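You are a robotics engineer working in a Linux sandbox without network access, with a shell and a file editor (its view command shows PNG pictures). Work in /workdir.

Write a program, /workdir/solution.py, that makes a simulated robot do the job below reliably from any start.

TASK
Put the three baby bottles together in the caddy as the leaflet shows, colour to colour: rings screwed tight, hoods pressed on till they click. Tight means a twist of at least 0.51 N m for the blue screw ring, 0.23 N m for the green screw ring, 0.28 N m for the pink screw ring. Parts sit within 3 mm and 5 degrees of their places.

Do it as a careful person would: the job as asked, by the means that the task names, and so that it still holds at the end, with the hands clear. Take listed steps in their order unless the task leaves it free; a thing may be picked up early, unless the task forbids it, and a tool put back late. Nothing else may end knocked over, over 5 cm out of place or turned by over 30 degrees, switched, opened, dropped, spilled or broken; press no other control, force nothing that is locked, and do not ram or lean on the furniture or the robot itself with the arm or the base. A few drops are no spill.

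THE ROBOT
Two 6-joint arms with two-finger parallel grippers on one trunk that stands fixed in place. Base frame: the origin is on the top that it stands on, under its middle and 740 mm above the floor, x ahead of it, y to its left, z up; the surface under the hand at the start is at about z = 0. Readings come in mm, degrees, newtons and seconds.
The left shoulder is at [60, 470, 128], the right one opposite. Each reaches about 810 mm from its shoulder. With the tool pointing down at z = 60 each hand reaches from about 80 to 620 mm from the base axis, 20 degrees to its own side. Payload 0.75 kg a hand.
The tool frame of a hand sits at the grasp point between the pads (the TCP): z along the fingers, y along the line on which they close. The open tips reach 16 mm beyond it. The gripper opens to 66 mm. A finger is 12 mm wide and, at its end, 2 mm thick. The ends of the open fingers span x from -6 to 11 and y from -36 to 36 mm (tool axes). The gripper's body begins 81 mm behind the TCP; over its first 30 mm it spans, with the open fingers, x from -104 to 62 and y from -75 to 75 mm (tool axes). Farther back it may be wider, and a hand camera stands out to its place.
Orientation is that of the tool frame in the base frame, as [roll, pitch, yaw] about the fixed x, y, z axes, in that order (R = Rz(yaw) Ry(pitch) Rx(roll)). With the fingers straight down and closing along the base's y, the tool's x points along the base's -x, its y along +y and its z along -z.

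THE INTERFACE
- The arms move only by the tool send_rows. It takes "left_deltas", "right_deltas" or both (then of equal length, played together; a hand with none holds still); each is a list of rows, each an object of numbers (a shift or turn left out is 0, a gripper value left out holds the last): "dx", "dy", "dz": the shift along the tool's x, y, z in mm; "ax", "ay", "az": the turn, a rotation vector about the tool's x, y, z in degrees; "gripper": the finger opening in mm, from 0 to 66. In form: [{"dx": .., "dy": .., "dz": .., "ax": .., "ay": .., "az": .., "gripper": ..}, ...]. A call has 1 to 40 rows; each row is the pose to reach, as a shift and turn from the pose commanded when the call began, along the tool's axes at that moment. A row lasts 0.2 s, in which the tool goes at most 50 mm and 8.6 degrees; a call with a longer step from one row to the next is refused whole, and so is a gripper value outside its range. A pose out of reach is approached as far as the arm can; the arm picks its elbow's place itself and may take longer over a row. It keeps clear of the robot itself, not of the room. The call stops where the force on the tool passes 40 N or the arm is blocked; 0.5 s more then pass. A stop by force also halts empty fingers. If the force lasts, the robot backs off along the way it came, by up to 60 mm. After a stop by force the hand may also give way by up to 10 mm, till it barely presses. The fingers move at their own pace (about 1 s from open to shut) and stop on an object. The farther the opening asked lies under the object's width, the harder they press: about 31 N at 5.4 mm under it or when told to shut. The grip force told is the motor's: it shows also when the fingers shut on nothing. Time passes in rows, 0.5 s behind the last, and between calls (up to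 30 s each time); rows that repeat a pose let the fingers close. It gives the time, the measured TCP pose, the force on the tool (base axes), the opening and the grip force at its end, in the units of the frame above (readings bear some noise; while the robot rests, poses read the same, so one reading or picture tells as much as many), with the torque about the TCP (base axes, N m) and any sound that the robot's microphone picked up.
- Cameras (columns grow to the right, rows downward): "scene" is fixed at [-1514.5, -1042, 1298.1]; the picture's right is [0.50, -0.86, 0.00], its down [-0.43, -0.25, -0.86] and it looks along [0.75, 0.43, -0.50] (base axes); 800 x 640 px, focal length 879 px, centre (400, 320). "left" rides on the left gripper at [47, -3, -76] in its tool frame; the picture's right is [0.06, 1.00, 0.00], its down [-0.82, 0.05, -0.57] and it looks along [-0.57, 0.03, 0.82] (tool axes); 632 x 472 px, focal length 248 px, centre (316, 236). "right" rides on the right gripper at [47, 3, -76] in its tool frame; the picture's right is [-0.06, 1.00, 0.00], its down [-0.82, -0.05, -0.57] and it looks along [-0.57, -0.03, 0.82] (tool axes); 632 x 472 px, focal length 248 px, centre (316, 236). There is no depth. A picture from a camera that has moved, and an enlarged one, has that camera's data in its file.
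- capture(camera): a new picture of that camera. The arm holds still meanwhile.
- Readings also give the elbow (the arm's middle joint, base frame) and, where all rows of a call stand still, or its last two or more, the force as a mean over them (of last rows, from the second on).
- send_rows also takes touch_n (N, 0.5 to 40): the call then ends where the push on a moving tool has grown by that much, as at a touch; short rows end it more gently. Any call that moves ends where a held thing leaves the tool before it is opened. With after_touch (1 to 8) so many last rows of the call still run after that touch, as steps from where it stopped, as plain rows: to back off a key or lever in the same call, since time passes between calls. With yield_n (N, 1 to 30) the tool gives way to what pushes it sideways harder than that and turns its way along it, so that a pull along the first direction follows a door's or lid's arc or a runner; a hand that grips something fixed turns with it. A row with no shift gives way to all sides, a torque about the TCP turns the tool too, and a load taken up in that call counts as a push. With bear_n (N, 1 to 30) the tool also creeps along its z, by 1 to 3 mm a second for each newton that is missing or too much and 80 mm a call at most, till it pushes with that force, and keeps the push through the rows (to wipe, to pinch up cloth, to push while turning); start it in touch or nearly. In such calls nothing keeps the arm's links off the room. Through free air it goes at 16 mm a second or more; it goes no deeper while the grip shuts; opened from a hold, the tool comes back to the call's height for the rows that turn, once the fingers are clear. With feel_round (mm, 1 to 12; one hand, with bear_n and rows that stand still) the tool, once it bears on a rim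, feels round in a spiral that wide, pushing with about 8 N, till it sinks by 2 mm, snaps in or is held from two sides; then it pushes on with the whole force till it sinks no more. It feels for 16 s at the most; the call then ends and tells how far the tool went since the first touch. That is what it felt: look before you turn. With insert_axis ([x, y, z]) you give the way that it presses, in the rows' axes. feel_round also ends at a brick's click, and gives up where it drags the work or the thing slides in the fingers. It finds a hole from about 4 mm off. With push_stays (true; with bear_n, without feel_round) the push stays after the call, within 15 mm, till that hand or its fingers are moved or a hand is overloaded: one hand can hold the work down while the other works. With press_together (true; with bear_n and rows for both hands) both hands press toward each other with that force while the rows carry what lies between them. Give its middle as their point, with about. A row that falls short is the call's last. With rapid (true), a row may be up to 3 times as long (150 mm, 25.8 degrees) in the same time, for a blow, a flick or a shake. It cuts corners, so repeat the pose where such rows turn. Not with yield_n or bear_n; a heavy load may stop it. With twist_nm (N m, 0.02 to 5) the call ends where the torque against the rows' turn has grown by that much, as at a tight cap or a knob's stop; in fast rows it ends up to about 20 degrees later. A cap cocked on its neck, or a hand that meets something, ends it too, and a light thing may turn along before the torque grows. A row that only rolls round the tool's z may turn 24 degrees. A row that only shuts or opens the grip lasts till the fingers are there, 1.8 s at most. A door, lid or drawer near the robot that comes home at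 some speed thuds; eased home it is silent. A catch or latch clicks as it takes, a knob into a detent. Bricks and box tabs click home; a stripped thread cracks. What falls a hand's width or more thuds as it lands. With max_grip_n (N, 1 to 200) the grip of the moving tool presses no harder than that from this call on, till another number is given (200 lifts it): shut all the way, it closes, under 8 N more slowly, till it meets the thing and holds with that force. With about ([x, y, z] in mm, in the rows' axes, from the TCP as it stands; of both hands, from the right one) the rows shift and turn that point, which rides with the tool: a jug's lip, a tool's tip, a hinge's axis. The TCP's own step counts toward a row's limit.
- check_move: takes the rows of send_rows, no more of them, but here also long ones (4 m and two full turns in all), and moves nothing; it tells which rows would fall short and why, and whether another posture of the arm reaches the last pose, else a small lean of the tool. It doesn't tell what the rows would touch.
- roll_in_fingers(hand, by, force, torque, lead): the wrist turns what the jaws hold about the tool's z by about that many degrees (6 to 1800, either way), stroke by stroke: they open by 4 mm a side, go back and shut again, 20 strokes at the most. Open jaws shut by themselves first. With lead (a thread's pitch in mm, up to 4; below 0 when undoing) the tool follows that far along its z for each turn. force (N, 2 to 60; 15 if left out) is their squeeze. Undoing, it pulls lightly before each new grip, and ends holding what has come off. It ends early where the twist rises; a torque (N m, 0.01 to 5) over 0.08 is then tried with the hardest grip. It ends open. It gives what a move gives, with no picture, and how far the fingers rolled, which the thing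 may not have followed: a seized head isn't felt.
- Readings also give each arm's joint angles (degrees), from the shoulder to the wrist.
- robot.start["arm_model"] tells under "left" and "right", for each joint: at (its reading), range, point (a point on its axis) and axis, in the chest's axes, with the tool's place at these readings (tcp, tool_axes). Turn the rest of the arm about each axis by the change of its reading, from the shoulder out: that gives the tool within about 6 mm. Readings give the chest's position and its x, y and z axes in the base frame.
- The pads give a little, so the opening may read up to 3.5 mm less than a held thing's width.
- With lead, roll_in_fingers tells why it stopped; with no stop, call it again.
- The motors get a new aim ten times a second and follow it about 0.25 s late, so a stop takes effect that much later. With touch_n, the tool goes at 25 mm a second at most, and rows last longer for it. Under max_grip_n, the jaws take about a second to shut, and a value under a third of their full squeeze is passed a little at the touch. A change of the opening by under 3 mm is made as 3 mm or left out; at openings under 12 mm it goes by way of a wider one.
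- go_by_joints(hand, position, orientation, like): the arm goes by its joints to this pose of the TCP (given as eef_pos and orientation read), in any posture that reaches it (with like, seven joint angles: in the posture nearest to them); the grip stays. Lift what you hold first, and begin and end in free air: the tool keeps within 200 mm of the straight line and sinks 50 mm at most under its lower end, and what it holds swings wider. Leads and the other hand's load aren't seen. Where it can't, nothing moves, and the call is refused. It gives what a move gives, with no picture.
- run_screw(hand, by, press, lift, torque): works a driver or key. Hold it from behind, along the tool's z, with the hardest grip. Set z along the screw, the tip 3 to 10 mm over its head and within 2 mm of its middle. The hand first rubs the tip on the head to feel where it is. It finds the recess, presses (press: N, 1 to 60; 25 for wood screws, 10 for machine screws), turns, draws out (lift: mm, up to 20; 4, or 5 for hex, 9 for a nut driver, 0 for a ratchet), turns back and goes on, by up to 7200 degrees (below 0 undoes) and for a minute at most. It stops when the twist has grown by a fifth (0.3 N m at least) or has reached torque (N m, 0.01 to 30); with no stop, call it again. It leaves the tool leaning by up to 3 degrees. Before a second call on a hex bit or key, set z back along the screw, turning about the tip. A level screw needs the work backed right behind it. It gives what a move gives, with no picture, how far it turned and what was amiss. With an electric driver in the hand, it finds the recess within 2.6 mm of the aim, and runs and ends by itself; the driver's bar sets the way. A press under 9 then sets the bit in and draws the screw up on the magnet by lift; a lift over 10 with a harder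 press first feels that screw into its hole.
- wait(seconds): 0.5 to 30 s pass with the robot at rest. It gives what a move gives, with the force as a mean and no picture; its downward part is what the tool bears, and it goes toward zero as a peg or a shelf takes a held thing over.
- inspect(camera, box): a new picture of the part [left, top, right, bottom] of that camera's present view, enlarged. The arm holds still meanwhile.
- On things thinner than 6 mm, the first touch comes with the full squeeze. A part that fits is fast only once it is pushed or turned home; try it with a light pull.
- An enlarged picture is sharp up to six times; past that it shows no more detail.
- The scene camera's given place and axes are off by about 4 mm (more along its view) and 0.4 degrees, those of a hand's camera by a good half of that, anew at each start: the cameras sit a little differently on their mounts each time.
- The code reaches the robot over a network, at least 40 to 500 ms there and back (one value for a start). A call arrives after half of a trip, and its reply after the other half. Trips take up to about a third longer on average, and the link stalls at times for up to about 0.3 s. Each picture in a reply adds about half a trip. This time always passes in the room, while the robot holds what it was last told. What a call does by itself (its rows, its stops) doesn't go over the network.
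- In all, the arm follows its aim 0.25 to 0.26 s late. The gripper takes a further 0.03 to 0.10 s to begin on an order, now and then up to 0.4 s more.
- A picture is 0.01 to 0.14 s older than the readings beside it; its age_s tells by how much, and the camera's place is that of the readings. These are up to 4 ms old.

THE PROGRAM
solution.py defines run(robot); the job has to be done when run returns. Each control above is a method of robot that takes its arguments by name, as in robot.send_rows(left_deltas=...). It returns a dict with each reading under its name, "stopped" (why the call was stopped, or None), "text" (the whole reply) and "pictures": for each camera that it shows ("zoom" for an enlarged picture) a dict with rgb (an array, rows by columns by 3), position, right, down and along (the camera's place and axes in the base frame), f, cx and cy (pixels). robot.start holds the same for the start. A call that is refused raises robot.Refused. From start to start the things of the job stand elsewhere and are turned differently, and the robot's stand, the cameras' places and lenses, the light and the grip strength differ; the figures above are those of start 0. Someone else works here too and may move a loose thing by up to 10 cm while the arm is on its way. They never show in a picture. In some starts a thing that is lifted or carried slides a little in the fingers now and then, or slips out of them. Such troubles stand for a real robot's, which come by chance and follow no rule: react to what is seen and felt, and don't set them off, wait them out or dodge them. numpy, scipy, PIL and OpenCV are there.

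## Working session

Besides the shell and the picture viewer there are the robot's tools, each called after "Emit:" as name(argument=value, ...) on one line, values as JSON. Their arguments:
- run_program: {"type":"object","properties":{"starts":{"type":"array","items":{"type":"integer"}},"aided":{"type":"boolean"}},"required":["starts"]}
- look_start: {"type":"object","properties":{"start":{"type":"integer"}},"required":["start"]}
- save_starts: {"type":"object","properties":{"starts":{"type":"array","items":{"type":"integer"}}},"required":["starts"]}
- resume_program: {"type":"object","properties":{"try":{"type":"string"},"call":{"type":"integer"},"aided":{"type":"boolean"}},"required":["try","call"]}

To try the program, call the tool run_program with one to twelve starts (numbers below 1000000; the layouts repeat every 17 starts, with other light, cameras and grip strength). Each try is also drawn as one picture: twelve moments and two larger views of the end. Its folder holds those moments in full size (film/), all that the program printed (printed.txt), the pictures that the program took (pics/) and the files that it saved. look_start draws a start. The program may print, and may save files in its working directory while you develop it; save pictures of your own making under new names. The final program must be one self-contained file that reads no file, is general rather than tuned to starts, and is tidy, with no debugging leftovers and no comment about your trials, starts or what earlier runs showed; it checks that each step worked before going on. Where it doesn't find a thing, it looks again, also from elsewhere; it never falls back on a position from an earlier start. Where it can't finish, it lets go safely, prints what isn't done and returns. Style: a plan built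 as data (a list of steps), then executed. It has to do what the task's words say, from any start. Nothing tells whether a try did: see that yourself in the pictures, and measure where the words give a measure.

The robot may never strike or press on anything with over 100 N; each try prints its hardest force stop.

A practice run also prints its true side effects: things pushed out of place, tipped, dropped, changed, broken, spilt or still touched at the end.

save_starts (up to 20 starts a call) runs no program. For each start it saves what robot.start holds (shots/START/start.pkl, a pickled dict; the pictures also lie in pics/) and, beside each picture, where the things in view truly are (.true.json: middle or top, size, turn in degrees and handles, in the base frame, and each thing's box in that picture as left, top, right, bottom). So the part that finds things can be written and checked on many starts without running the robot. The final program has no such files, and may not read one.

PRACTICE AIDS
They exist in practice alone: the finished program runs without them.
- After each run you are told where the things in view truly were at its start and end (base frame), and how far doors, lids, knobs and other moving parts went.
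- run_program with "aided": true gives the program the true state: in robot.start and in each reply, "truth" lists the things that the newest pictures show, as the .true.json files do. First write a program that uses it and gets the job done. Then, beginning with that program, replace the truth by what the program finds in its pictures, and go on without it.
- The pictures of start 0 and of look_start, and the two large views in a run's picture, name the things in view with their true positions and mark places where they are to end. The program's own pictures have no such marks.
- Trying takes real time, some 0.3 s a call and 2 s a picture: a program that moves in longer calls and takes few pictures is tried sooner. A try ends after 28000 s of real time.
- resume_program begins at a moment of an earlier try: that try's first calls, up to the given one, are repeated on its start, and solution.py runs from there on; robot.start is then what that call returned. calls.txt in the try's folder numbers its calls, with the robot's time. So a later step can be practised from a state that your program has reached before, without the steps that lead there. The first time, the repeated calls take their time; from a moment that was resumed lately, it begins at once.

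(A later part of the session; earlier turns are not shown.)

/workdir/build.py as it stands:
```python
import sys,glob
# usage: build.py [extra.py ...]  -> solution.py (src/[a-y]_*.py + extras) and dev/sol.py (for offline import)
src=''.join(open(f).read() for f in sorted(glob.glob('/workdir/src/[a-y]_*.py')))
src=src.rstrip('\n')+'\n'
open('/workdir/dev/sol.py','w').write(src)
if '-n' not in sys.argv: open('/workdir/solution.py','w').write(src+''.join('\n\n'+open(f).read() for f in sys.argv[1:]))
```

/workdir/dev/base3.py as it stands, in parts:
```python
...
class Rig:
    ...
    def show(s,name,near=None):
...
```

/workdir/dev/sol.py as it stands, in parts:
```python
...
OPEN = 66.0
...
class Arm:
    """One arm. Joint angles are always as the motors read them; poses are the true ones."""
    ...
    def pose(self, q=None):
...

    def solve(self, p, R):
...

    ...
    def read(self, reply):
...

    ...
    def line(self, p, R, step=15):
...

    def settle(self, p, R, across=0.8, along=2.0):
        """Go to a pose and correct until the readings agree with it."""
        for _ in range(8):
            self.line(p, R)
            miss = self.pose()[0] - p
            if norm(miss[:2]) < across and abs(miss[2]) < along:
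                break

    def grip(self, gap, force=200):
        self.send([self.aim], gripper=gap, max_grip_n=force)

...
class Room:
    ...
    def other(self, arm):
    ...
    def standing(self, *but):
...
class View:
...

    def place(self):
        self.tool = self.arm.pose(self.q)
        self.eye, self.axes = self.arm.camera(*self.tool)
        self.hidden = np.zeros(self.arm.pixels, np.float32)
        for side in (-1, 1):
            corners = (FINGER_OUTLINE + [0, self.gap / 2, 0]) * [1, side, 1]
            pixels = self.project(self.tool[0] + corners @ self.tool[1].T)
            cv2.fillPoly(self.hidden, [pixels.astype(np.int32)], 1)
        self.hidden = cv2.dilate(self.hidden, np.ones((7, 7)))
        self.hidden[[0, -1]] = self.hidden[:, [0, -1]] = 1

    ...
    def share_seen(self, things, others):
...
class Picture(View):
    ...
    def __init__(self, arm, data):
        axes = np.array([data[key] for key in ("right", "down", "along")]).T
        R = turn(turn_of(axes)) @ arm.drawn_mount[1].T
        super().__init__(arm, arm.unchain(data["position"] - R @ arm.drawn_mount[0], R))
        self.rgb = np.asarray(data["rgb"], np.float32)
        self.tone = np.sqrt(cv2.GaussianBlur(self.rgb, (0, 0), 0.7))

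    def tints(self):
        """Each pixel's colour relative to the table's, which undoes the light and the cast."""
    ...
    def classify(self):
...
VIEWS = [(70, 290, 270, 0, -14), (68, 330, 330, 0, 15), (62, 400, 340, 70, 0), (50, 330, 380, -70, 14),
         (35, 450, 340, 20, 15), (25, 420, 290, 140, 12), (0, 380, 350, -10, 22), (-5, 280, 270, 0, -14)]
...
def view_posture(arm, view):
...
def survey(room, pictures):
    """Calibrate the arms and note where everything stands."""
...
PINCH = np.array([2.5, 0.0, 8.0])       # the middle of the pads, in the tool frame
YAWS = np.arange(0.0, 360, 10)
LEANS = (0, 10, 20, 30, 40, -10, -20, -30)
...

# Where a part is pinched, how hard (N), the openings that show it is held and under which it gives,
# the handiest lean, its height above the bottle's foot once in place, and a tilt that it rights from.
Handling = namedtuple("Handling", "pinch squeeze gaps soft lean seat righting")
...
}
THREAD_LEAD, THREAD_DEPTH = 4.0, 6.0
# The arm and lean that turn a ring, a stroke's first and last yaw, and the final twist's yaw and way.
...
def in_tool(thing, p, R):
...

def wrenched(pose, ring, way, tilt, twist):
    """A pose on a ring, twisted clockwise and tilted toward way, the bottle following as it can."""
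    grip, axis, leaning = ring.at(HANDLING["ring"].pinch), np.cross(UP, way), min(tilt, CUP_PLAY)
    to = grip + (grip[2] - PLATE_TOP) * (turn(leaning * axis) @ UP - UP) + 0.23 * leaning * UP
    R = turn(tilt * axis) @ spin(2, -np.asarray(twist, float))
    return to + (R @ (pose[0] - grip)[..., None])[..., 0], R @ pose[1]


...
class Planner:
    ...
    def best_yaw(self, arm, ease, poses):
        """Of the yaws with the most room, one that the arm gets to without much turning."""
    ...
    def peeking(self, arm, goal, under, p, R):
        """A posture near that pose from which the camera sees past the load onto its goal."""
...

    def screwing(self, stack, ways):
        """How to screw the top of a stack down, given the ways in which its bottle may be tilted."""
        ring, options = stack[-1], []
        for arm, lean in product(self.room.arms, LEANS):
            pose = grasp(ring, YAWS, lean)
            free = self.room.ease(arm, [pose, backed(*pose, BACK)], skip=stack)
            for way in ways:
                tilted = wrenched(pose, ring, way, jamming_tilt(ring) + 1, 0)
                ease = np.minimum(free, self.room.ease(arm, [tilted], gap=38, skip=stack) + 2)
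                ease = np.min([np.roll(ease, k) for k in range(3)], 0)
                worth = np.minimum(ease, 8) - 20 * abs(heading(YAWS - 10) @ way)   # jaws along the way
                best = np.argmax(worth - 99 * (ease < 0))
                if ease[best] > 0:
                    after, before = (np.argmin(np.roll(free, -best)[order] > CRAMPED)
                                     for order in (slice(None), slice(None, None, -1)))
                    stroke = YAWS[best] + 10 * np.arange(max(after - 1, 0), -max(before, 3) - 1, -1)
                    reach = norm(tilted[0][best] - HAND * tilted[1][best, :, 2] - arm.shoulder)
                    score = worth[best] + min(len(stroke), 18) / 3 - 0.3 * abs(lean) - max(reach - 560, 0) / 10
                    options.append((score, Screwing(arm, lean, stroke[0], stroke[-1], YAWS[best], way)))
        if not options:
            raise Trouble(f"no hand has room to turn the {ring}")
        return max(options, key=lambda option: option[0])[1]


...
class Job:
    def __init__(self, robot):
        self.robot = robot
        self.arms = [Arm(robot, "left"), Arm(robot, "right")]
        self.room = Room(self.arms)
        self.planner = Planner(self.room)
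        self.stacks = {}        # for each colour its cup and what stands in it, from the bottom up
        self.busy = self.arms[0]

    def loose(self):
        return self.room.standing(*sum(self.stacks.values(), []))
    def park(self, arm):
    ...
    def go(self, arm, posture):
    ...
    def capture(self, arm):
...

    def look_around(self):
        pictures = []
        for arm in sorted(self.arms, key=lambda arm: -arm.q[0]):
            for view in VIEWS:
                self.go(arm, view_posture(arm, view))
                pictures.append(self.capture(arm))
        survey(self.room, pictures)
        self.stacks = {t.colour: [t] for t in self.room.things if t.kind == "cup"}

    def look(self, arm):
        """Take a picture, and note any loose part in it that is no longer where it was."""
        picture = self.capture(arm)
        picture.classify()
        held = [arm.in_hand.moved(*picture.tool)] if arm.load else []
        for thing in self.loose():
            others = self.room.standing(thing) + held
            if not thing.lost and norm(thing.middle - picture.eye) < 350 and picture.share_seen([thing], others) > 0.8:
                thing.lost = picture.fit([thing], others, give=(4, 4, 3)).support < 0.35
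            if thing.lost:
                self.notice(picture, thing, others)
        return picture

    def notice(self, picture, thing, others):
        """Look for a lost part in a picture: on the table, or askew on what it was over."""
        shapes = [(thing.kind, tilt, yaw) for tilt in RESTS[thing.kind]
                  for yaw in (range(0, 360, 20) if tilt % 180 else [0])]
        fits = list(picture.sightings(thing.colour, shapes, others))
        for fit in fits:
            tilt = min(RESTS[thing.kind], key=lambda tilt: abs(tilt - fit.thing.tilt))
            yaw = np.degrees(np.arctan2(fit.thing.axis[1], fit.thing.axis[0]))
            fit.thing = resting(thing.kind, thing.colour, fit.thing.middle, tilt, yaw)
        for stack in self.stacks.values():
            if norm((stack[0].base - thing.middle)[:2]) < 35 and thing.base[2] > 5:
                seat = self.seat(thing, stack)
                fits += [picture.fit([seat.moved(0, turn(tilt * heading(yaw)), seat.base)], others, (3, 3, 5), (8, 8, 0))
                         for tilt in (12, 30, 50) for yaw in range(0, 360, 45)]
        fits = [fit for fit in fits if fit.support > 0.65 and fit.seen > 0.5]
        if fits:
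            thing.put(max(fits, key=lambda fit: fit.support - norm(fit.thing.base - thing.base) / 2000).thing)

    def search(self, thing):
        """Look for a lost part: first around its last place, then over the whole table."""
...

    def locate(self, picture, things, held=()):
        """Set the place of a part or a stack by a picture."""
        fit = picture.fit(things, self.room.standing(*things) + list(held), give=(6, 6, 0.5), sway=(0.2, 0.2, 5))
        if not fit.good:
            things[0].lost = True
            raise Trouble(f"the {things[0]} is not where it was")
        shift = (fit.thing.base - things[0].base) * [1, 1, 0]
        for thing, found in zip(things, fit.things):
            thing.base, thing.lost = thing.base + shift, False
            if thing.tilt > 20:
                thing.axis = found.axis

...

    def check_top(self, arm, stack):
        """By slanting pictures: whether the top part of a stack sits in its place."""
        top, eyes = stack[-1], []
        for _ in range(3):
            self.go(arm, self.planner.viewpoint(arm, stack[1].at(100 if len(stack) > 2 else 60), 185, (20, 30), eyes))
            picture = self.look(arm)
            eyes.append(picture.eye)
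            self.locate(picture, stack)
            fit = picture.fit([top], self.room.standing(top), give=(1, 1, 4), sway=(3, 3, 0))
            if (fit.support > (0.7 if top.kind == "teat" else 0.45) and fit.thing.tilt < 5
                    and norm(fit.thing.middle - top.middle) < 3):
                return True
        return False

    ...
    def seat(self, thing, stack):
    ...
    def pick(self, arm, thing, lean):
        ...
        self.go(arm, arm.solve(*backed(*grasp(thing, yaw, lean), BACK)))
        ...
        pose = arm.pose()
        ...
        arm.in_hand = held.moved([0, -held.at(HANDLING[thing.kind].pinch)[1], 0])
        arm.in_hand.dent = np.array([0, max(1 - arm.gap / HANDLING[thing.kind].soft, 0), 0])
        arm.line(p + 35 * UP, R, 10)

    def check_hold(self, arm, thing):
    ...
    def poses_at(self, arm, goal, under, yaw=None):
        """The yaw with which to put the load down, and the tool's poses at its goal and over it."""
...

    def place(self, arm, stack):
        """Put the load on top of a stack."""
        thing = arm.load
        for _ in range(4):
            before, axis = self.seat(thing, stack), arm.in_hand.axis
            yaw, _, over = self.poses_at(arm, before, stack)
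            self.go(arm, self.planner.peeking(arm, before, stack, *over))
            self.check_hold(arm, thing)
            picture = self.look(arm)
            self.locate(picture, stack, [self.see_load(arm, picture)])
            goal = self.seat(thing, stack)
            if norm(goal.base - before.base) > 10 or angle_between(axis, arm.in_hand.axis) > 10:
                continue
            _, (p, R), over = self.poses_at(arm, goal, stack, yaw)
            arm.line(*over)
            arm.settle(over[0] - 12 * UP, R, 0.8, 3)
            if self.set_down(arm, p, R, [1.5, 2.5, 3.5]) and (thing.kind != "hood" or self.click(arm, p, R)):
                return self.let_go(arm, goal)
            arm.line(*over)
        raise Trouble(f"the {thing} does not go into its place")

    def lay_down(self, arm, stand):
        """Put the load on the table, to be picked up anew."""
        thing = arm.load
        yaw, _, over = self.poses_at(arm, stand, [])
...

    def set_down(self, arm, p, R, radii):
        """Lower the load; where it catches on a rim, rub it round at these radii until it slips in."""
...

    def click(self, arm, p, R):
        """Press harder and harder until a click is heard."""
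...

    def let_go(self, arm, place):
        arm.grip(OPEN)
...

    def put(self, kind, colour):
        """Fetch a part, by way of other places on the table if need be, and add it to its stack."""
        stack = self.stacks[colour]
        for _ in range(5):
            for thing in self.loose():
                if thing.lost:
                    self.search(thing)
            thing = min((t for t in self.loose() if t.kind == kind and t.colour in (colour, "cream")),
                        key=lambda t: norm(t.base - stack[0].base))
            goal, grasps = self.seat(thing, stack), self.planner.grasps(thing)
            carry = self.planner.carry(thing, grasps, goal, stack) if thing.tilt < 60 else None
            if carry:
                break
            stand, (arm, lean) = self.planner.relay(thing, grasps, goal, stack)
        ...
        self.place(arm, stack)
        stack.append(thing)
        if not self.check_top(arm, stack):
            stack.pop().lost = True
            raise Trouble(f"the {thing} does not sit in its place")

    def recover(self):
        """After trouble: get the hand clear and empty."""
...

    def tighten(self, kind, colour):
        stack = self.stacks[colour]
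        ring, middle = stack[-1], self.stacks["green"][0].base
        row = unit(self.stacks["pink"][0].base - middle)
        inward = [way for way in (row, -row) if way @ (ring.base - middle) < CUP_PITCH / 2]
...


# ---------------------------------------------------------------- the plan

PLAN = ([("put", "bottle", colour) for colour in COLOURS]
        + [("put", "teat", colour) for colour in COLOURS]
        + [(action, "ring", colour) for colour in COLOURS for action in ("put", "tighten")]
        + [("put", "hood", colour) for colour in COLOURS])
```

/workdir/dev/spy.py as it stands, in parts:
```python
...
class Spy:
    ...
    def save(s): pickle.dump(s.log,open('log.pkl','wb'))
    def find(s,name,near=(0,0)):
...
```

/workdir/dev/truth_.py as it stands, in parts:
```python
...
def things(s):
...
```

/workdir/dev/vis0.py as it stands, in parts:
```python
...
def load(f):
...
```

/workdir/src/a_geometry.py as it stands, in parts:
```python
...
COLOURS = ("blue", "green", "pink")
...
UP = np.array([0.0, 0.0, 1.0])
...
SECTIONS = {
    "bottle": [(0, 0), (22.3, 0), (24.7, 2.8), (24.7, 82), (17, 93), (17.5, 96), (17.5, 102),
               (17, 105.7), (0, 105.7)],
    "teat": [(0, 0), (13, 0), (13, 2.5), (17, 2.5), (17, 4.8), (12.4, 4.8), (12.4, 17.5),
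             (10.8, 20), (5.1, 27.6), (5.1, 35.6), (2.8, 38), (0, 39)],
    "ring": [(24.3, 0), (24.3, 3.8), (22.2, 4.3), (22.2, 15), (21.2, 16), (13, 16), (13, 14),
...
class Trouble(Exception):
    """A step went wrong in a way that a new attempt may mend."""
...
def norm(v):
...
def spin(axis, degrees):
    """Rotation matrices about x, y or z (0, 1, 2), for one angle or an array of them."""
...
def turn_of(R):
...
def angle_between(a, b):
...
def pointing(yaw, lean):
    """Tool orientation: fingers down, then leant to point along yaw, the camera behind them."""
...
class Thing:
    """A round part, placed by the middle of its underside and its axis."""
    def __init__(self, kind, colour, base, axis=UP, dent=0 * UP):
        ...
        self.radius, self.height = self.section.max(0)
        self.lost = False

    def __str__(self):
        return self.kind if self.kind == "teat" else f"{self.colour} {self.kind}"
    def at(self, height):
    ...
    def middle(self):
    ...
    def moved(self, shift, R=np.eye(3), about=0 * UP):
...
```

```bash
cd /workdir; python3 - <<'EOF'
f='src/f_job.py'; s=open(f).read()
def rep(a,b,cnt=1):
    global s
    assert s.count(a)>=1,a
    s=s.replace(a,b)
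def between(a,b,new):
    global s
    i=s.index(a); j=s.index(b,i); s=s[:i]+new+s[j:]
between('# Where a part is pinched','THREAD_LEAD','''Handling = namedtuple("Handling", [
    "pinch",        # the height at which the part is pinched
    "squeeze",      # how hard (N)
    "gaps",         # the openings which show that it is held
    "soft",         # the opening under which it is dented
    "lean",         # the handiest lean of the fingers
    "seat",         # its height above the bottle's foot when it is in place
    "entry",        # how far above that place the fit gets close
    "drop",         # how far above that place it is let go
    "righting"])    # a tilt from which it falls upright
HANDLING = {
    "bottle": Handling(68, 200, (44, 53), 40, 20, 0, 24, 0, 8),
    "teat": Handling(18.5, 12, (13, 23), 25, 10, 103, 3, 0, 25),
    "ring": Handling(14, 200, (39, 51), 38, 0, 101, 8, 0, 40),
    "hood": Handling(14, 200, (37, 53), 49.3, 10, 99, 12, 7, 20),
}
''')
rep('''YAWS = np.arange''','''TIPS = np.array([3.0, 0.0, 16.0])
YAWS = np.arange''')
rep('''def wrenched(''','''def poking(thing, yaw, lean, height):
    """The tool pose with the shut fingers' tips at a height over a part."""
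    R = pointing(yaw, lean)
    return thing.at(thing.height + height) - R @ TIPS, R


def wrenched(''')
rep('''    def screwing(''','''    def pressing(self, stack):
        """The arm, yaw and lean with which to press on a stack."""
        poses = lambda lean: [poking(stack[-1], YAWS, lean, height) for height in (0, 40)]
        options = [(arm, lean, self.room.ease(arm, poses(lean), skip=stack))
                   for arm, lean in product(self.room.arms, LEANS)]
        arm, lean, ease = max(options, key=lambda option: option[2].max() - 0.2 * abs(option[1])
                              - 0.03 * norm(stack[0].base - option[0].shoulder))
        return arm, self.best_yaw(arm, ease, poses(lean)[1]), lean

    def screwing(''')
rep('''        self.busy = self.arms[0]
''','''        self.busy = self.arms[0]
        self.overviews = []
''')
between('    def look_around(','    def notice(','''    def look_around(self):
        """Survey the table; each further attempt adds pictures from other places."""
        change = len(self.overviews) / (2 * len(VIEWS)) * np.array([-7, -15, 10, 20, 0])
        for arm in sorted(self.arms, key=lambda arm: -arm.q[0]):
            for view in VIEWS:
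                with suppress(Trouble):
                    self.go(arm, view_posture(arm, view + change))
                self.overviews.append(self.capture(arm))
        survey(self.room, self.overviews)
        self.stacks = {t.colour: [t] for t in self.room.things if t.kind == "cup"}
        if len(self.room.things) < len(SECTIONS) * len(COLOURS):
            raise Trouble("not all of the parts are in sight")

    def look(self, arm):
        """Take a picture, and note any loose part in it that is no longer where it was."""
        picture = self.capture(arm)
        picture.classify()
        picture.held = [arm.in_hand.moved(*picture.tool)] if arm.load else []
        self.notice_caddy(picture)
        for thing in self.loose():
            others = self.room.standing(thing) + picture.held
            if not thing.lost and norm(thing.middle - picture.eye) < 350 and picture.share_seen([thing], others) > 0.8:
                thing.lost = picture.fit([thing], others, give=(4, 4, 3)).support < 0.35
            if thing.lost:
                self.notice(picture, thing, others)
        return picture

    def notice_caddy(self, picture):
        """Look for the lost cups, with what stands in them, around their last places."""
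        for stack in self.stacks.values():
            if stack[0].lost:
                fits = [picture.fit([t.moved([x, y, 0]) for t in stack], self.loose() + picture.held, (10, 10, 0.5))
                        for x, y in product(range(-105, 106, 35), repeat=2) if np.hypot(x, y) < 120]
                fits = [fit for fit in fits if fit.support > 0.5 and fit.seen > 0.5
                        and all(norm((fit.thing.base - t.middle)[:2]) > 45 for t in self.loose() if not t.lost)]
                if fits:
                    self.shift(stack, max(fits, key=lambda fit: fit.support * fit.seen))

''')
rep('''    def locate(self, picture, things, held=()):''','''    def find_lost(self):
        for thing in self.room.standing():
            if thing.lost:
                self.search(thing)

    def locate(self, picture, things):''')
between('''        fit = picture.fit(things, self.room.standing(*things) + list(held)''','    def check_top(','''        fit = picture.fit(things, self.room.standing(*things) + picture.held, give=(6, 6, 0.5), sway=(0.2, 0.2, 5))
        if not fit.good:
            for thing in [stack[0] for stack in self.stacks.values()] if things[0].kind == "cup" else things:
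                thing.lost = True
            self.notice_caddy(picture)
            raise Trouble(f"the {things[0]} is not where it was")
        self.shift(things, fit)

    @staticmethod
    def shift(things, fit):
        shift = (fit.thing.base - things[0].base) * [1, 1, 0]
        for thing, found in zip(things, fit.things):
            thing.base, thing.lost = thing.base + shift, False
            if thing.tilt > 20:
                thing.axis = found.axis

    def see_load(self, arm, picture):
        """Measure how the part sits in the fingers: as it was gripped, or slid and swung."""
        def fit(swung, mm):
            guess = arm.in_hand.moved(0, spin(1, swung), PINCH).moved(*picture.tool)
            return picture.fit([guess], give=(mm, 0.4, mm), sway=(0.7, 1.5 * mm, 0.7), frame=picture.tool[1])

        arm.in_hand.dent = np.array([0, max(1 - arm.gap / HANDLING[arm.load.kind].soft, 0), 0])
        best = fit(0, 0.7)
        if best.support < 0.85:
            slid = max((fit(swung, 4) for swung in (0, -12, 12, -25, 25, -45, 45)), key=lambda fit: fit.support)
            best = slid if slid.support > best.support + 0.1 else best
        if not best.good:
            raise Trouble(f"the {arm.load} is not seen in the fingers")
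        arm.in_hand, picture.held = in_tool(best.thing, *picture.tool), [best.thing]

''')
rep('''        arm.in_hand.dent = np.array([0, max(1 - arm.gap / HANDLING[thing.kind].soft, 0), 0])
        arm.line(p + 35''','''        arm.line(p + 35''')
between('    def place(self','    def lay_down(','''    def place(self, arm, stack):
        """Put the load on top of a stack."""
        thing, handling = arm.load, HANDLING[arm.load.kind]
        for _ in range(4):
            before, axis = self.seat(thing, stack), arm.in_hand.axis
            yaw, _, over = self.poses_at(arm, before, stack)
            self.go(arm, self.planner.peeking(arm, before, stack, *over))
            self.check_hold(arm, thing)
            picture = self.look(arm)
            self.see_load(arm, picture)
            self.locate(picture, stack)
            goal = self.seat(thing, stack)
            if norm(goal.base - before.base) > 10 or angle_between(axis, arm.in_hand.axis) > 10:
                continue
            _, (p, R), over = self.poses_at(arm, goal, stack, yaw)
            arm.line(*over)
            arm.settle(over[0] - 12 * UP, R, 2, 4)
            arm.settle(p + (handling.entry + 7) * UP, R, 0.8, 3)
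            if self.set_down(arm, p + handling.drop * UP, R, [1.5, 2.5, 3.5]):
                return self.let_go(arm, goal)
            arm.line(*over)
        raise Trouble(f"the {thing} does not go into its place")

''')
between('    def click(','    def let_go(','')
rep('''            for thing in self.loose():
                if thing.lost:
                    self.search(thing)
''','''            self.find_lost()
''')
rep('''        stack = self.stacks[colour]
        for _ in range(5):''','''        stack = self.stacks[colour]
        if stack[-1].kind != kind:
            self.fetch(kind, stack)
        self.find_lost()
        if not self.check_top(self.busy, stack):
            stack.pop().lost = True
            raise Trouble(f"the {kind} does not sit in its place")

    def fetch(self, kind, stack):
        """Take a part to the top of a stack, by way of other places on the table if need be."""
        for _ in range(5):''')
rep('''"""Fetch a part, by way of other places on the table if need be, and add it to its stack."""''','''"""Add a part to the stack of its colour."""''')
rep("t.colour in (colour, \"cream\")","t.colour in (stack[0].colour, \"cream\")")
rep('''        stack.append(thing)
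        if not self.check_top(arm, stack):
            stack.pop().lost = True
            raise Trouble(f"the {thing} does not sit in its place")
''','''        stack.append(thing)
''')
rep("    def tighten(self, kind, colour):\n        stack = self.stacks[colour]\n","    def tighten(self, kind, colour):\n        self.find_lost()\n        stack = self.stacks[colour]\n")
s+='''
    # -- pressing a hood on

    def press(self, kind, colour):
        """Press on the top of a stack with shut fingers, harder and harder, until it clicks."""
        self.find_lost()
        stack = self.stacks[colour]
        arm, yaw, lean = self.planner.pressing(stack)
        hood, above = stack[-1], lambda height: poking(stack[-1], yaw, lean, height)
        self.go(arm, arm.solve(*above(40)))
        self.locate(self.look(arm), stack)
        arm.grip(0, 10)
        arm.settle(*above(10), 1.5, 3)
        for force in range(10, 47, 6):
            try:
                arm.bear([arm.solve(*above(0))] * 2, -force * UP)
            finally:
                hood.clicked |= "snap" in arm.heard
            if hood.clicked:
                break
        arm.line(*above(30))
        arm.grip(OPEN)
        if not (self.check_top(arm, stack) and hood.clicked):
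            raise Trouble(f"the {hood} has not clicked on")
'''
open(f,'w').write(s)
f='src/a_geometry.py'; s=open(f).read()
rep("        self.lost = False\n\n    def __str__","        self.lost = self.clicked = False\n\n    def __str__")
open(f,'w').write(s)
f='src/d_vision.py'; s=open(f).read()
rep("        self.tone = np.sqrt(cv2.GaussianBlur(self.rgb, (0, 0), 0.7))\n","        self.tone = np.sqrt(cv2.GaussianBlur(self.rgb, (0, 0), 0.7))\n        self.held = []      # what is in the fingers\n")
open(f,'w').write(s)
f='src/b_arm.py'; s=open(f).read()
between('''        for _ in range(8):
            self.line(p, R)''','    def grip(','''        for _ in range(8):
            now = self.pose()
            if norm((now[0] - p)[:2]) < across and abs(now[0][2] - p[2]) < along and norm(turn_of(R.T @ now[1])) < 2:
                break
            self.line(p, R)

''')
open(f,'w').write(s)
open('src/g_plan.py','w').write('''

# ---------------------------------------------------------------- the plan

PLAN = ([("look_around",)]
        + [("put", "bottle", colour) for colour in COLOURS]
        + [("put", "teat", colour) for colour in COLOURS]
        + [(action, "ring", colour) for colour in COLOURS for action in ("put", "tighten")]
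        + [(action, "hood", colour) for colour in COLOURS for action in ("put", "press")])
ATTEMPTS = 6


def carry_out(job, action, *arguments):
    """Try a step until it has worked; after each failure the hand is got clear and empty."""
    for _ in range(ATTEMPTS):
        try:
            getattr(job, action)(*arguments)
            return True
        except (Trouble, job.robot.Refused) as trouble:
            print(f"{action} {' '.join(arguments)}: {trouble}")
        for _ in range(3):
            with suppress(Trouble, job.robot.Refused):
                job.recover()
                break
    return False


def run(robot):
    job, steps = Job(robot), list(PLAN)
    while steps and carry_out(job, *steps[0]):
        steps.pop(0)
    for arm in (job.busy, job.room.other(job.busy)):
        with suppress(Trouble, robot.Refused):
            job.park(arm)
    print("not done: " + ", ".join(map(" ".join, steps)) if steps else "all three bottles are put together")
''')
EOF
cat > dev/h1.py <<'EOF'
import base64,copy,time,traceback,sys
STATE=None
def tname(t): return {'bottle':f'{t.colour} baby bottle','teat':'teat','ring':f'{t.colour} screw ring','hood':f'{t.colour} hood','cup':'caddy'}[t.kind]
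def brief(t): return f"{t['centre']} yaw {t['yaw']} tilt {t['tilt']}"
def trace(g,job):
    def tr(t):
        try: return brief(g.find(tname(t),t.base))
        except Exception: return '?'
    def wrap(cls,name,show):
        f=getattr(cls,name)
        def w(s,*a,**k):
            r=f(s,*a,**k); x=show(s,r,*a,**k)
            if x: print(f'  [{g.n}]',x)
            return r
        setattr(cls,name,w)
    def shot(s,r,things,*a,**k):
        who=sys._getframe(2).f_code.co_name
        if who=='fit': who='see_load'
        if not job.stacks or who not in('see_load','look','locate','check_top') or who=='look' and r.support>=.45: return
        T=lambda t:(t.kind,t.colour,t.base,t.axis,t.dent); a=list(a); others=a[0] if a else ()
        FITS.append(dict(n=g.n,who=who,hand=s.arm.name,q=s.q,gap=s.gap,things=[T(t) for t in things],others=[T(t) for t in others],a=a[1:],k=k,got=[T(t) for t in r.things],sup=r.support,truth=g.truth))
        if who=='see_load' and k['give'][0]>1: return
        return f'fit {things[-1].kind} {who} sup {r.support:.2f} seen {r.seen:.2f} d {(r.thing.middle-things[0].middle).round(1)} -> {r.things[-1].middle.round(1)} tilt {r.thing.tilt:.1f} | {tr(r.things[-1])}'
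    wrap(Picture,'fit',shot)
    wrap(Job,'see_load',lambda s,r,arm,p:f'load {p.held[0].middle.round(1)} tilt {p.held[0].tilt:.1f} gap {arm.gap}')
    wrap(Job,'notice',lambda s,r,p,t,o:f'notice {t} {not t.lost} {t.middle.round(1)} axis {t.axis.round(2)} | {tr(t)}')
    wrap(Job,'pick',lambda s,r,arm,t,lean:f'picked {t} {arm.name} lean {lean} gap {arm.gap} | {tr(t)}')
    wrap(Job,'let_go',lambda s,r,arm,goal:f'placed {goal} at {goal.middle.round(1)} | {tr(goal)}')
    wrap(Job,'look_around',lambda s,r:f'survey {[a.offset.round(1) for a in s.arms]}')
    wrap(Planner,'relay',lambda s,r,t,*a:f'relay {t} tilt {t.tilt:.0f} to {r[0].middle.round()} tilt {r[0].tilt:.0f} by {r[1][0].name} {r[1][1]}')
    wrap(Planner,'screwing',lambda s,r,st,w:f'screwing {r[0].name} lean {r[1]} {r[2]}..{r[3]} wedge {r[4]} {r[5]}')
    wrap(Planner,'pressing',lambda s,r,st:f'pressing {r[0].name} yaw {r[1]} lean {r[2]}')
    def bear(s,r,path,push=0*UP,**k):
        who=sys._getframe(2).f_code.co_name
        if who in WHO:
            t=min((st[1] for st in job.stacks.values()),key=lambda t:norm(t.base-s.pose()[0]))
            try: a,b,c=g.find(t.colour+' ring'),g.find(t.colour+' baby'),g.find('caddy')
            except Exception: return f'{who} push {push.round()} T {s.torque} F {s.force}'
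            return f"{who} push {push.round()} T {s.torque} Tz {-s.torque@s.pose()[1][:,2]:.2f} F {s.force} {norm(s.force):.0f} ringz {a['centre'][2]} rel {(a['yaw']-b['yaw'])%360:.0f} byaw {b['yaw']} tilt {b['tilt']} cad {c['centre'][:2]} {c['yaw']} {s.heard}"
        if who=='set_down': return f'down {len(path)} at {(s.pose()[0]+s.pose()[1]@s.in_hand.base).round(1)} F {s.force} | {tr(s.in_hand.moved(*s.pose()))}'
        if who=='press': return f'press {push[2]} F {s.force} at {s.pose()[0].round(1)} {s.heard}'
    wrap(Arm,'bear',bear)
    wrap(Arm,'read',lambda s,r,reply:(reply.get('heard') or reply.get('stopped')) and f"HEARD {reply.get('heard')} STOP {reply.get('stopped')}")
def flat(job):
    T=job.room.things; ix=lambda t:T.index(t)
    return dict(things=[(t.kind,t.colour,t.base,t.axis) for t in T],lost=[t.lost for t in T],stacks={c:[ix(t) for t in s] for c,s in job.stacks.items()},leaflet=job.room.leaflet,busy=job.arms.index(job.busy),
        arms=[{k:v for k,v in a.__dict__.items() if k not in('robot','load','in_hand')} for a in job.arms])
def unflat(job,S):
    T=job.room.things=[Thing(*t) for t in S['things']]; job.stacks={c:[T[i] for i in s] for c,s in S['stacks'].items()}; job.room.leaflet=S['leaflet']; job.room.floor=0
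    for t,l in zip(T,S.get('lost',[])): t.lost=l
    job.busy=job.arms[S.get('busy',0)]
    for a,d in zip(job.arms,S['arms']): a.__dict__.update(d)
def run(robot):
  g=Spy(robot); t0=time.time(); states={}; notes=[]; k=0
  try:
    if STATE:
        first,g.n,S=pickle.loads(base64.b64decode(STATE))
        Arm.__init__=lambda s,r,n:s.__dict__.update(robot=r,load=None,in_hand=None)
    else: first=0
    job=Job(g); trace(g,job)
    if STATE: unflat(job,S)
    for k,(action,*args) in list(enumerate(PLAN))[first:LAST]:
        print(f'== {k} {action} {args} n={g.n} real {time.time()-t0:.0f}')
        for attempt in range(TRIES):
            if job.stacks and not any(a.load for a in job.arms): states[k+attempt/10]=(g.n,0,copy.deepcopy(flat(job))); pickle.dump(states,open('states.pkl','wb'))
            try: getattr(job,action)(*args); break
            except (Trouble,g.Refused) as e:
                print('TROUBLE',g.n,e); notes.append(f'{k}@{g.n} {str(e)[4:60]}')
                if attempt==TRIES-1 or STOP and STOP in str(e): raise
            for _ in range(3):
                try: job.recover(); break
                except (Trouble,g.Refused) as e: print('TROUBLE in recover',g.n,e); notes.append(f'rec@{g.n} {str(e)[4:60]}')
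    for a in job.arms: job.park(a)
    k='DONE'
  except Exception as e: print('TROUBLE',e); traceback.print_exc(file=sys.stdout)
  finally:
    g.save(); pickle.dump(FITS,open('fits.pkl','wb')); print('RESULT',k,'calls',g.n,'real',round(time.time()-t0),notes)
    print('.'*PAD)
LAST=99
STOP=None
TRIES=4
PAD=0
FITS=[]
WHO=('wrench',)
EOF
cat > res.py <<'EOF'
import sys,pickle,base64,os
# res.py run step [last] [extra]
run,k=sys.argv[1],float(sys.argv[2]); last=int(sys.argv[3]) if len(sys.argv)>3 else 99
n,_,S=pickle.load(open(f'/workdir/runs/{run}/states.pkl','rb'))[k]
k=int(k)+(int(run[:3])<42)
open('/tmp/state.py','w').write(f'STATE={base64.b64encode(pickle.dumps((k,n,S)))!r}\nLAST={last}\n')
os.system('cd /workdir; python3 build.py dev/spy.py dev/h1.py /tmp/state.py '+' '.join(sys.argv[4:])); print('resume at call',n)
EOF
python3 build.py -n; python3 -c "
import sys; sys.path.insert(0,'dev'); import sol"; python3 -m pyflakes dev/sol.py; sed -n '/def put(self, kind/,/def recover/p' src/f_job.py; python3 res.py 040_start14 12 15
```

```text
    def put(self, kind, colour):
        """Add a part to the stack of its colour."""
        stack = self.stacks[colour]
        if stack[-1].kind != kind:
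            self.fetch(kind, stack)
        self.find_lost()
        if not self.check_top(self.busy, stack):
            stack.pop().lost = True
            raise Trouble(f"the {kind} does not sit in its place")

    def fetch(self, kind, stack):
        """Take a part to the top of a stack, by way of other places on the table if need be."""
        for _ in range(5):
            self.find_lost()
            thing = min((t for t in self.loose() if t.kind == kind and t.colour in (stack[0].colour, "cream")),
                        key=lambda t: norm(t.base - stack[0].base))
            goal, grasps = self.seat(thing, stack), self.planner.grasps(thing)
            carry = self.planner.carry(thing, grasps, goal, stack) if thing.tilt < 60 else None
            if carry:
                break
            stand, (arm, lean) = self.planner.relay(thing, grasps, goal, stack)
            self.pick(arm, thing, lean)
            self.lay_down(arm, stand)
        else:
            raise Trouble(f"the {thing} cannot be brought to stand")
        arm, lean = carry
        self.pick(arm, thing, lean)
        self.place(arm, stack)
        stack.append(thing)

    def recover(self):
resume at call 463
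python3.13: No module named pyflakes
```

Emit:
resume_program(try="runs/040_start14", call=463, aided=true)

```text
start 14: the program ran to its end; ended at 811 s after 48 calls; force stops 0; side effects: none; picture: runs/042_start14/film.png
truly, at the start (base frame, mm): bottle caddy middle [332.0, -25.0, 17.0], turned -94.0 degrees; blue baby bottle middle [330.0, -273.0, 53.0], turned 10.0 degrees; bottle teat middle [256.0, 233.0, 20.0], turned -163.0 degrees; green baby bottle middle [176.0, -80.0, 53.0], turned -137.0 degrees; bottle teat middle [197.0, 5.0, 20.0], turned 69.0 degrees; pink baby bottle middle [435.0, -298.0, 53.0], turned -64.0 degrees; bottle teat middle [230.0, 109.0, 20.0], turned -54.0 degrees; blue screw ring middle [397.0, 216.0, 8.0], turned 137.0 degrees; blue bottle hood middle [229.0, -277.0, 26.0], turned -165.0 degrees; green screw ring middle [432.0, 102.0, 8.0], turned 38.0 degrees; green bottle hood middle [364.0, -540.0, 26.0], turned -125.0 degrees; pink screw ring middle [418.0, 372.0, 8.0], turned -166.0 degrees; pink bottle hood middle [346.0, -369.0, 26.0], turned 48.0 degrees; baby bottle leaflet middle [602.0, 36.0, 133.0], turned -94.0 degrees
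truly, at the end (base frame, mm): bottle caddy middle [329.0, -27.0, 17.0], turned -94.0 degrees; blue baby bottle middle [334.0, 57.0, 63.0], turned -35.0 degrees; bottle teat middle [324.0, -111.0, 132.0], turned 147.0 degrees; green baby bottle middle [329.0, -27.0, 63.0], turned 135.0 degrees; bottle teat middle [329.0, -28.0, 132.0], turned -19.0 degrees; pink baby bottle middle [324.0, -112.0, 63.0], turned -100.0 degrees; blue screw ring middle [334.0, 57.0, 113.0], turned -141.0 degrees; blue bottle hood middle [334.0, 57.0, 135.0], turned 111.0 degrees; green screw ring middle [329.0, -27.0, 113.0], turned 171.0 degrees; green bottle hood middle [364.0, -540.0, 26.0], turned -125.0 degrees; pink screw ring middle [324.0, -112.0, 113.0], turned -72.0 degrees; pink bottle hood middle [346.0, -369.0, 26.0], turned 48.0 degrees
== 13 put ['hood', 'blue'] n=463 real 0
  [466] fit hood locate sup 0.74 seen 1.00 d [-0.8  0.1 -0.2] -> [ 228.8 -278.6   24.9] tilt 0.1 | [229.0, -277.0, 26.0] yaw -165.0 tilt 0
  [469] fit hood locate sup 0.81 seen 1.00 d [-0.4  0.2 -0.3] -> [ 228.4 -278.5   24.8] tilt 0.1 | [229.0, -277.0, 26.0] yaw -165.0 tilt 0
  [474] picked blue hood right lean 20 gap 43.2 | [228.0, -277.0, 60.0] yaw -166.0 tilt 1
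  [478] fit hood see_load sup 0.95 seen 0.73 d [ 0.2 -2.3 -1. ] -> [336.5  52.6 225.3] tilt 1.5 | [333.0, 53.0, 226.0] yaw 114.0 tilt 0
  [478] load [336.5  52.6 225.3] tilt 1.5 gap 42.9
  [478] fit ring locate sup 0.65 seen 0.72 d [-2.8 -1.7  0. ] -> [337.4  54.5 113. ] tilt 0.1 | [334.0, 57.0, 113.0] yaw -141.0 tilt 0
  [485] down 3 at [337.6  55.  123. ] F [11.8 20.1  4.9] | [333.0, 57.0, 149.0] yaw 114.0 tilt 1
  [486] down 3 at [336.9  54.7 115. ] F [3.  4.2 1.8] | [333.0, 58.0, 141.0] yaw 113.0 tilt 3
  [488] placed blue hood at [337.6  54.5 134.1] | [334.0, 57.0, 136.0] yaw 112.0 tilt 0
  [491] fit hood locate sup 0.92 seen 0.74 d [-0.3  2.8  0.2] -> [337.1  57.3 134.3] tilt 0.0 | [334.0, 57.0, 136.0] yaw 112.0 tilt 0
  [491] fit hood check_top sup 0.81 seen 1.00 d [-0.  -0.3  0.3] -> [337.2  56.9 134.4] tilt 2.0 | [334.0, 57.0, 136.0] yaw 112.0 tilt 0
== 14 press ['hood', 'blue'] n=491 real 44
  [491] pressing left yaw 300.0 lean 0
  [496] fit hood locate sup 0.83 seen 1.00 d [ 0.4 -3.1 -0.2] -> [337.4  54.6 133.9] tilt 0.3 | [334.0, 57.0, 136.0] yaw 112.0 tilt 0
  [500] press -10.0 F [ 10.3 -15.5  13.9] at [338.8  51.2 176.8] 
  [501] press -16.0 F [ 2.7 -4.8  9.2] at [338.7  51.6 176.8] 
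  [502] press -22.0 F [ 4.2 -9.6 16.4] at [338.9  52.1 176.8] 
  [503] press -28.0 F [  9.  -13.5  23.9] at [338.9  52.3 176.6] 
  [504] HEARD snap STOP None
  [504] press -34.0 F [-8.4 11.2 13. ] at [338.3  53.1 175.9] snap
  [509] fit hood locate sup 0.89 seen 1.00 d [-0.1 -0.1 -0.5] -> [337.4  54.1 133.6] tilt 0.1 | [334.0, 57.0, 135.0] yaw 111.0 tilt 0
  [509] fit hood check_top sup 0.98 seen 1.00 d [-0.9  1.4 -1.3] -> [336.7  55.4 132.8] tilt 3.8 | [334.0, 57.0, 135.0] yaw 111.0 tilt 0
RESULT DONE calls 511 real 78 []
```

```bash
cd /workdir; python3 - <<'EOF'
f='dev/h1.py'; s=open(f).read()
s=s.replace("""open('fits.pkl','wb')); print('RESULT',k,'calls',g.n,'real',round(time.time()-t0),notes)
    print('.'*PAD)""","""open('fits.pkl','wb')); print('.'*PAD); print('RESULT',k,'calls',g.n,'real',round(time.time()-t0),notes)""").replace("PAD=0","PAD=3000")
open(f,'w').write(s)
EOF
python3 build.py dev/spy.py dev/h1.py
```

```text
(no output)
```

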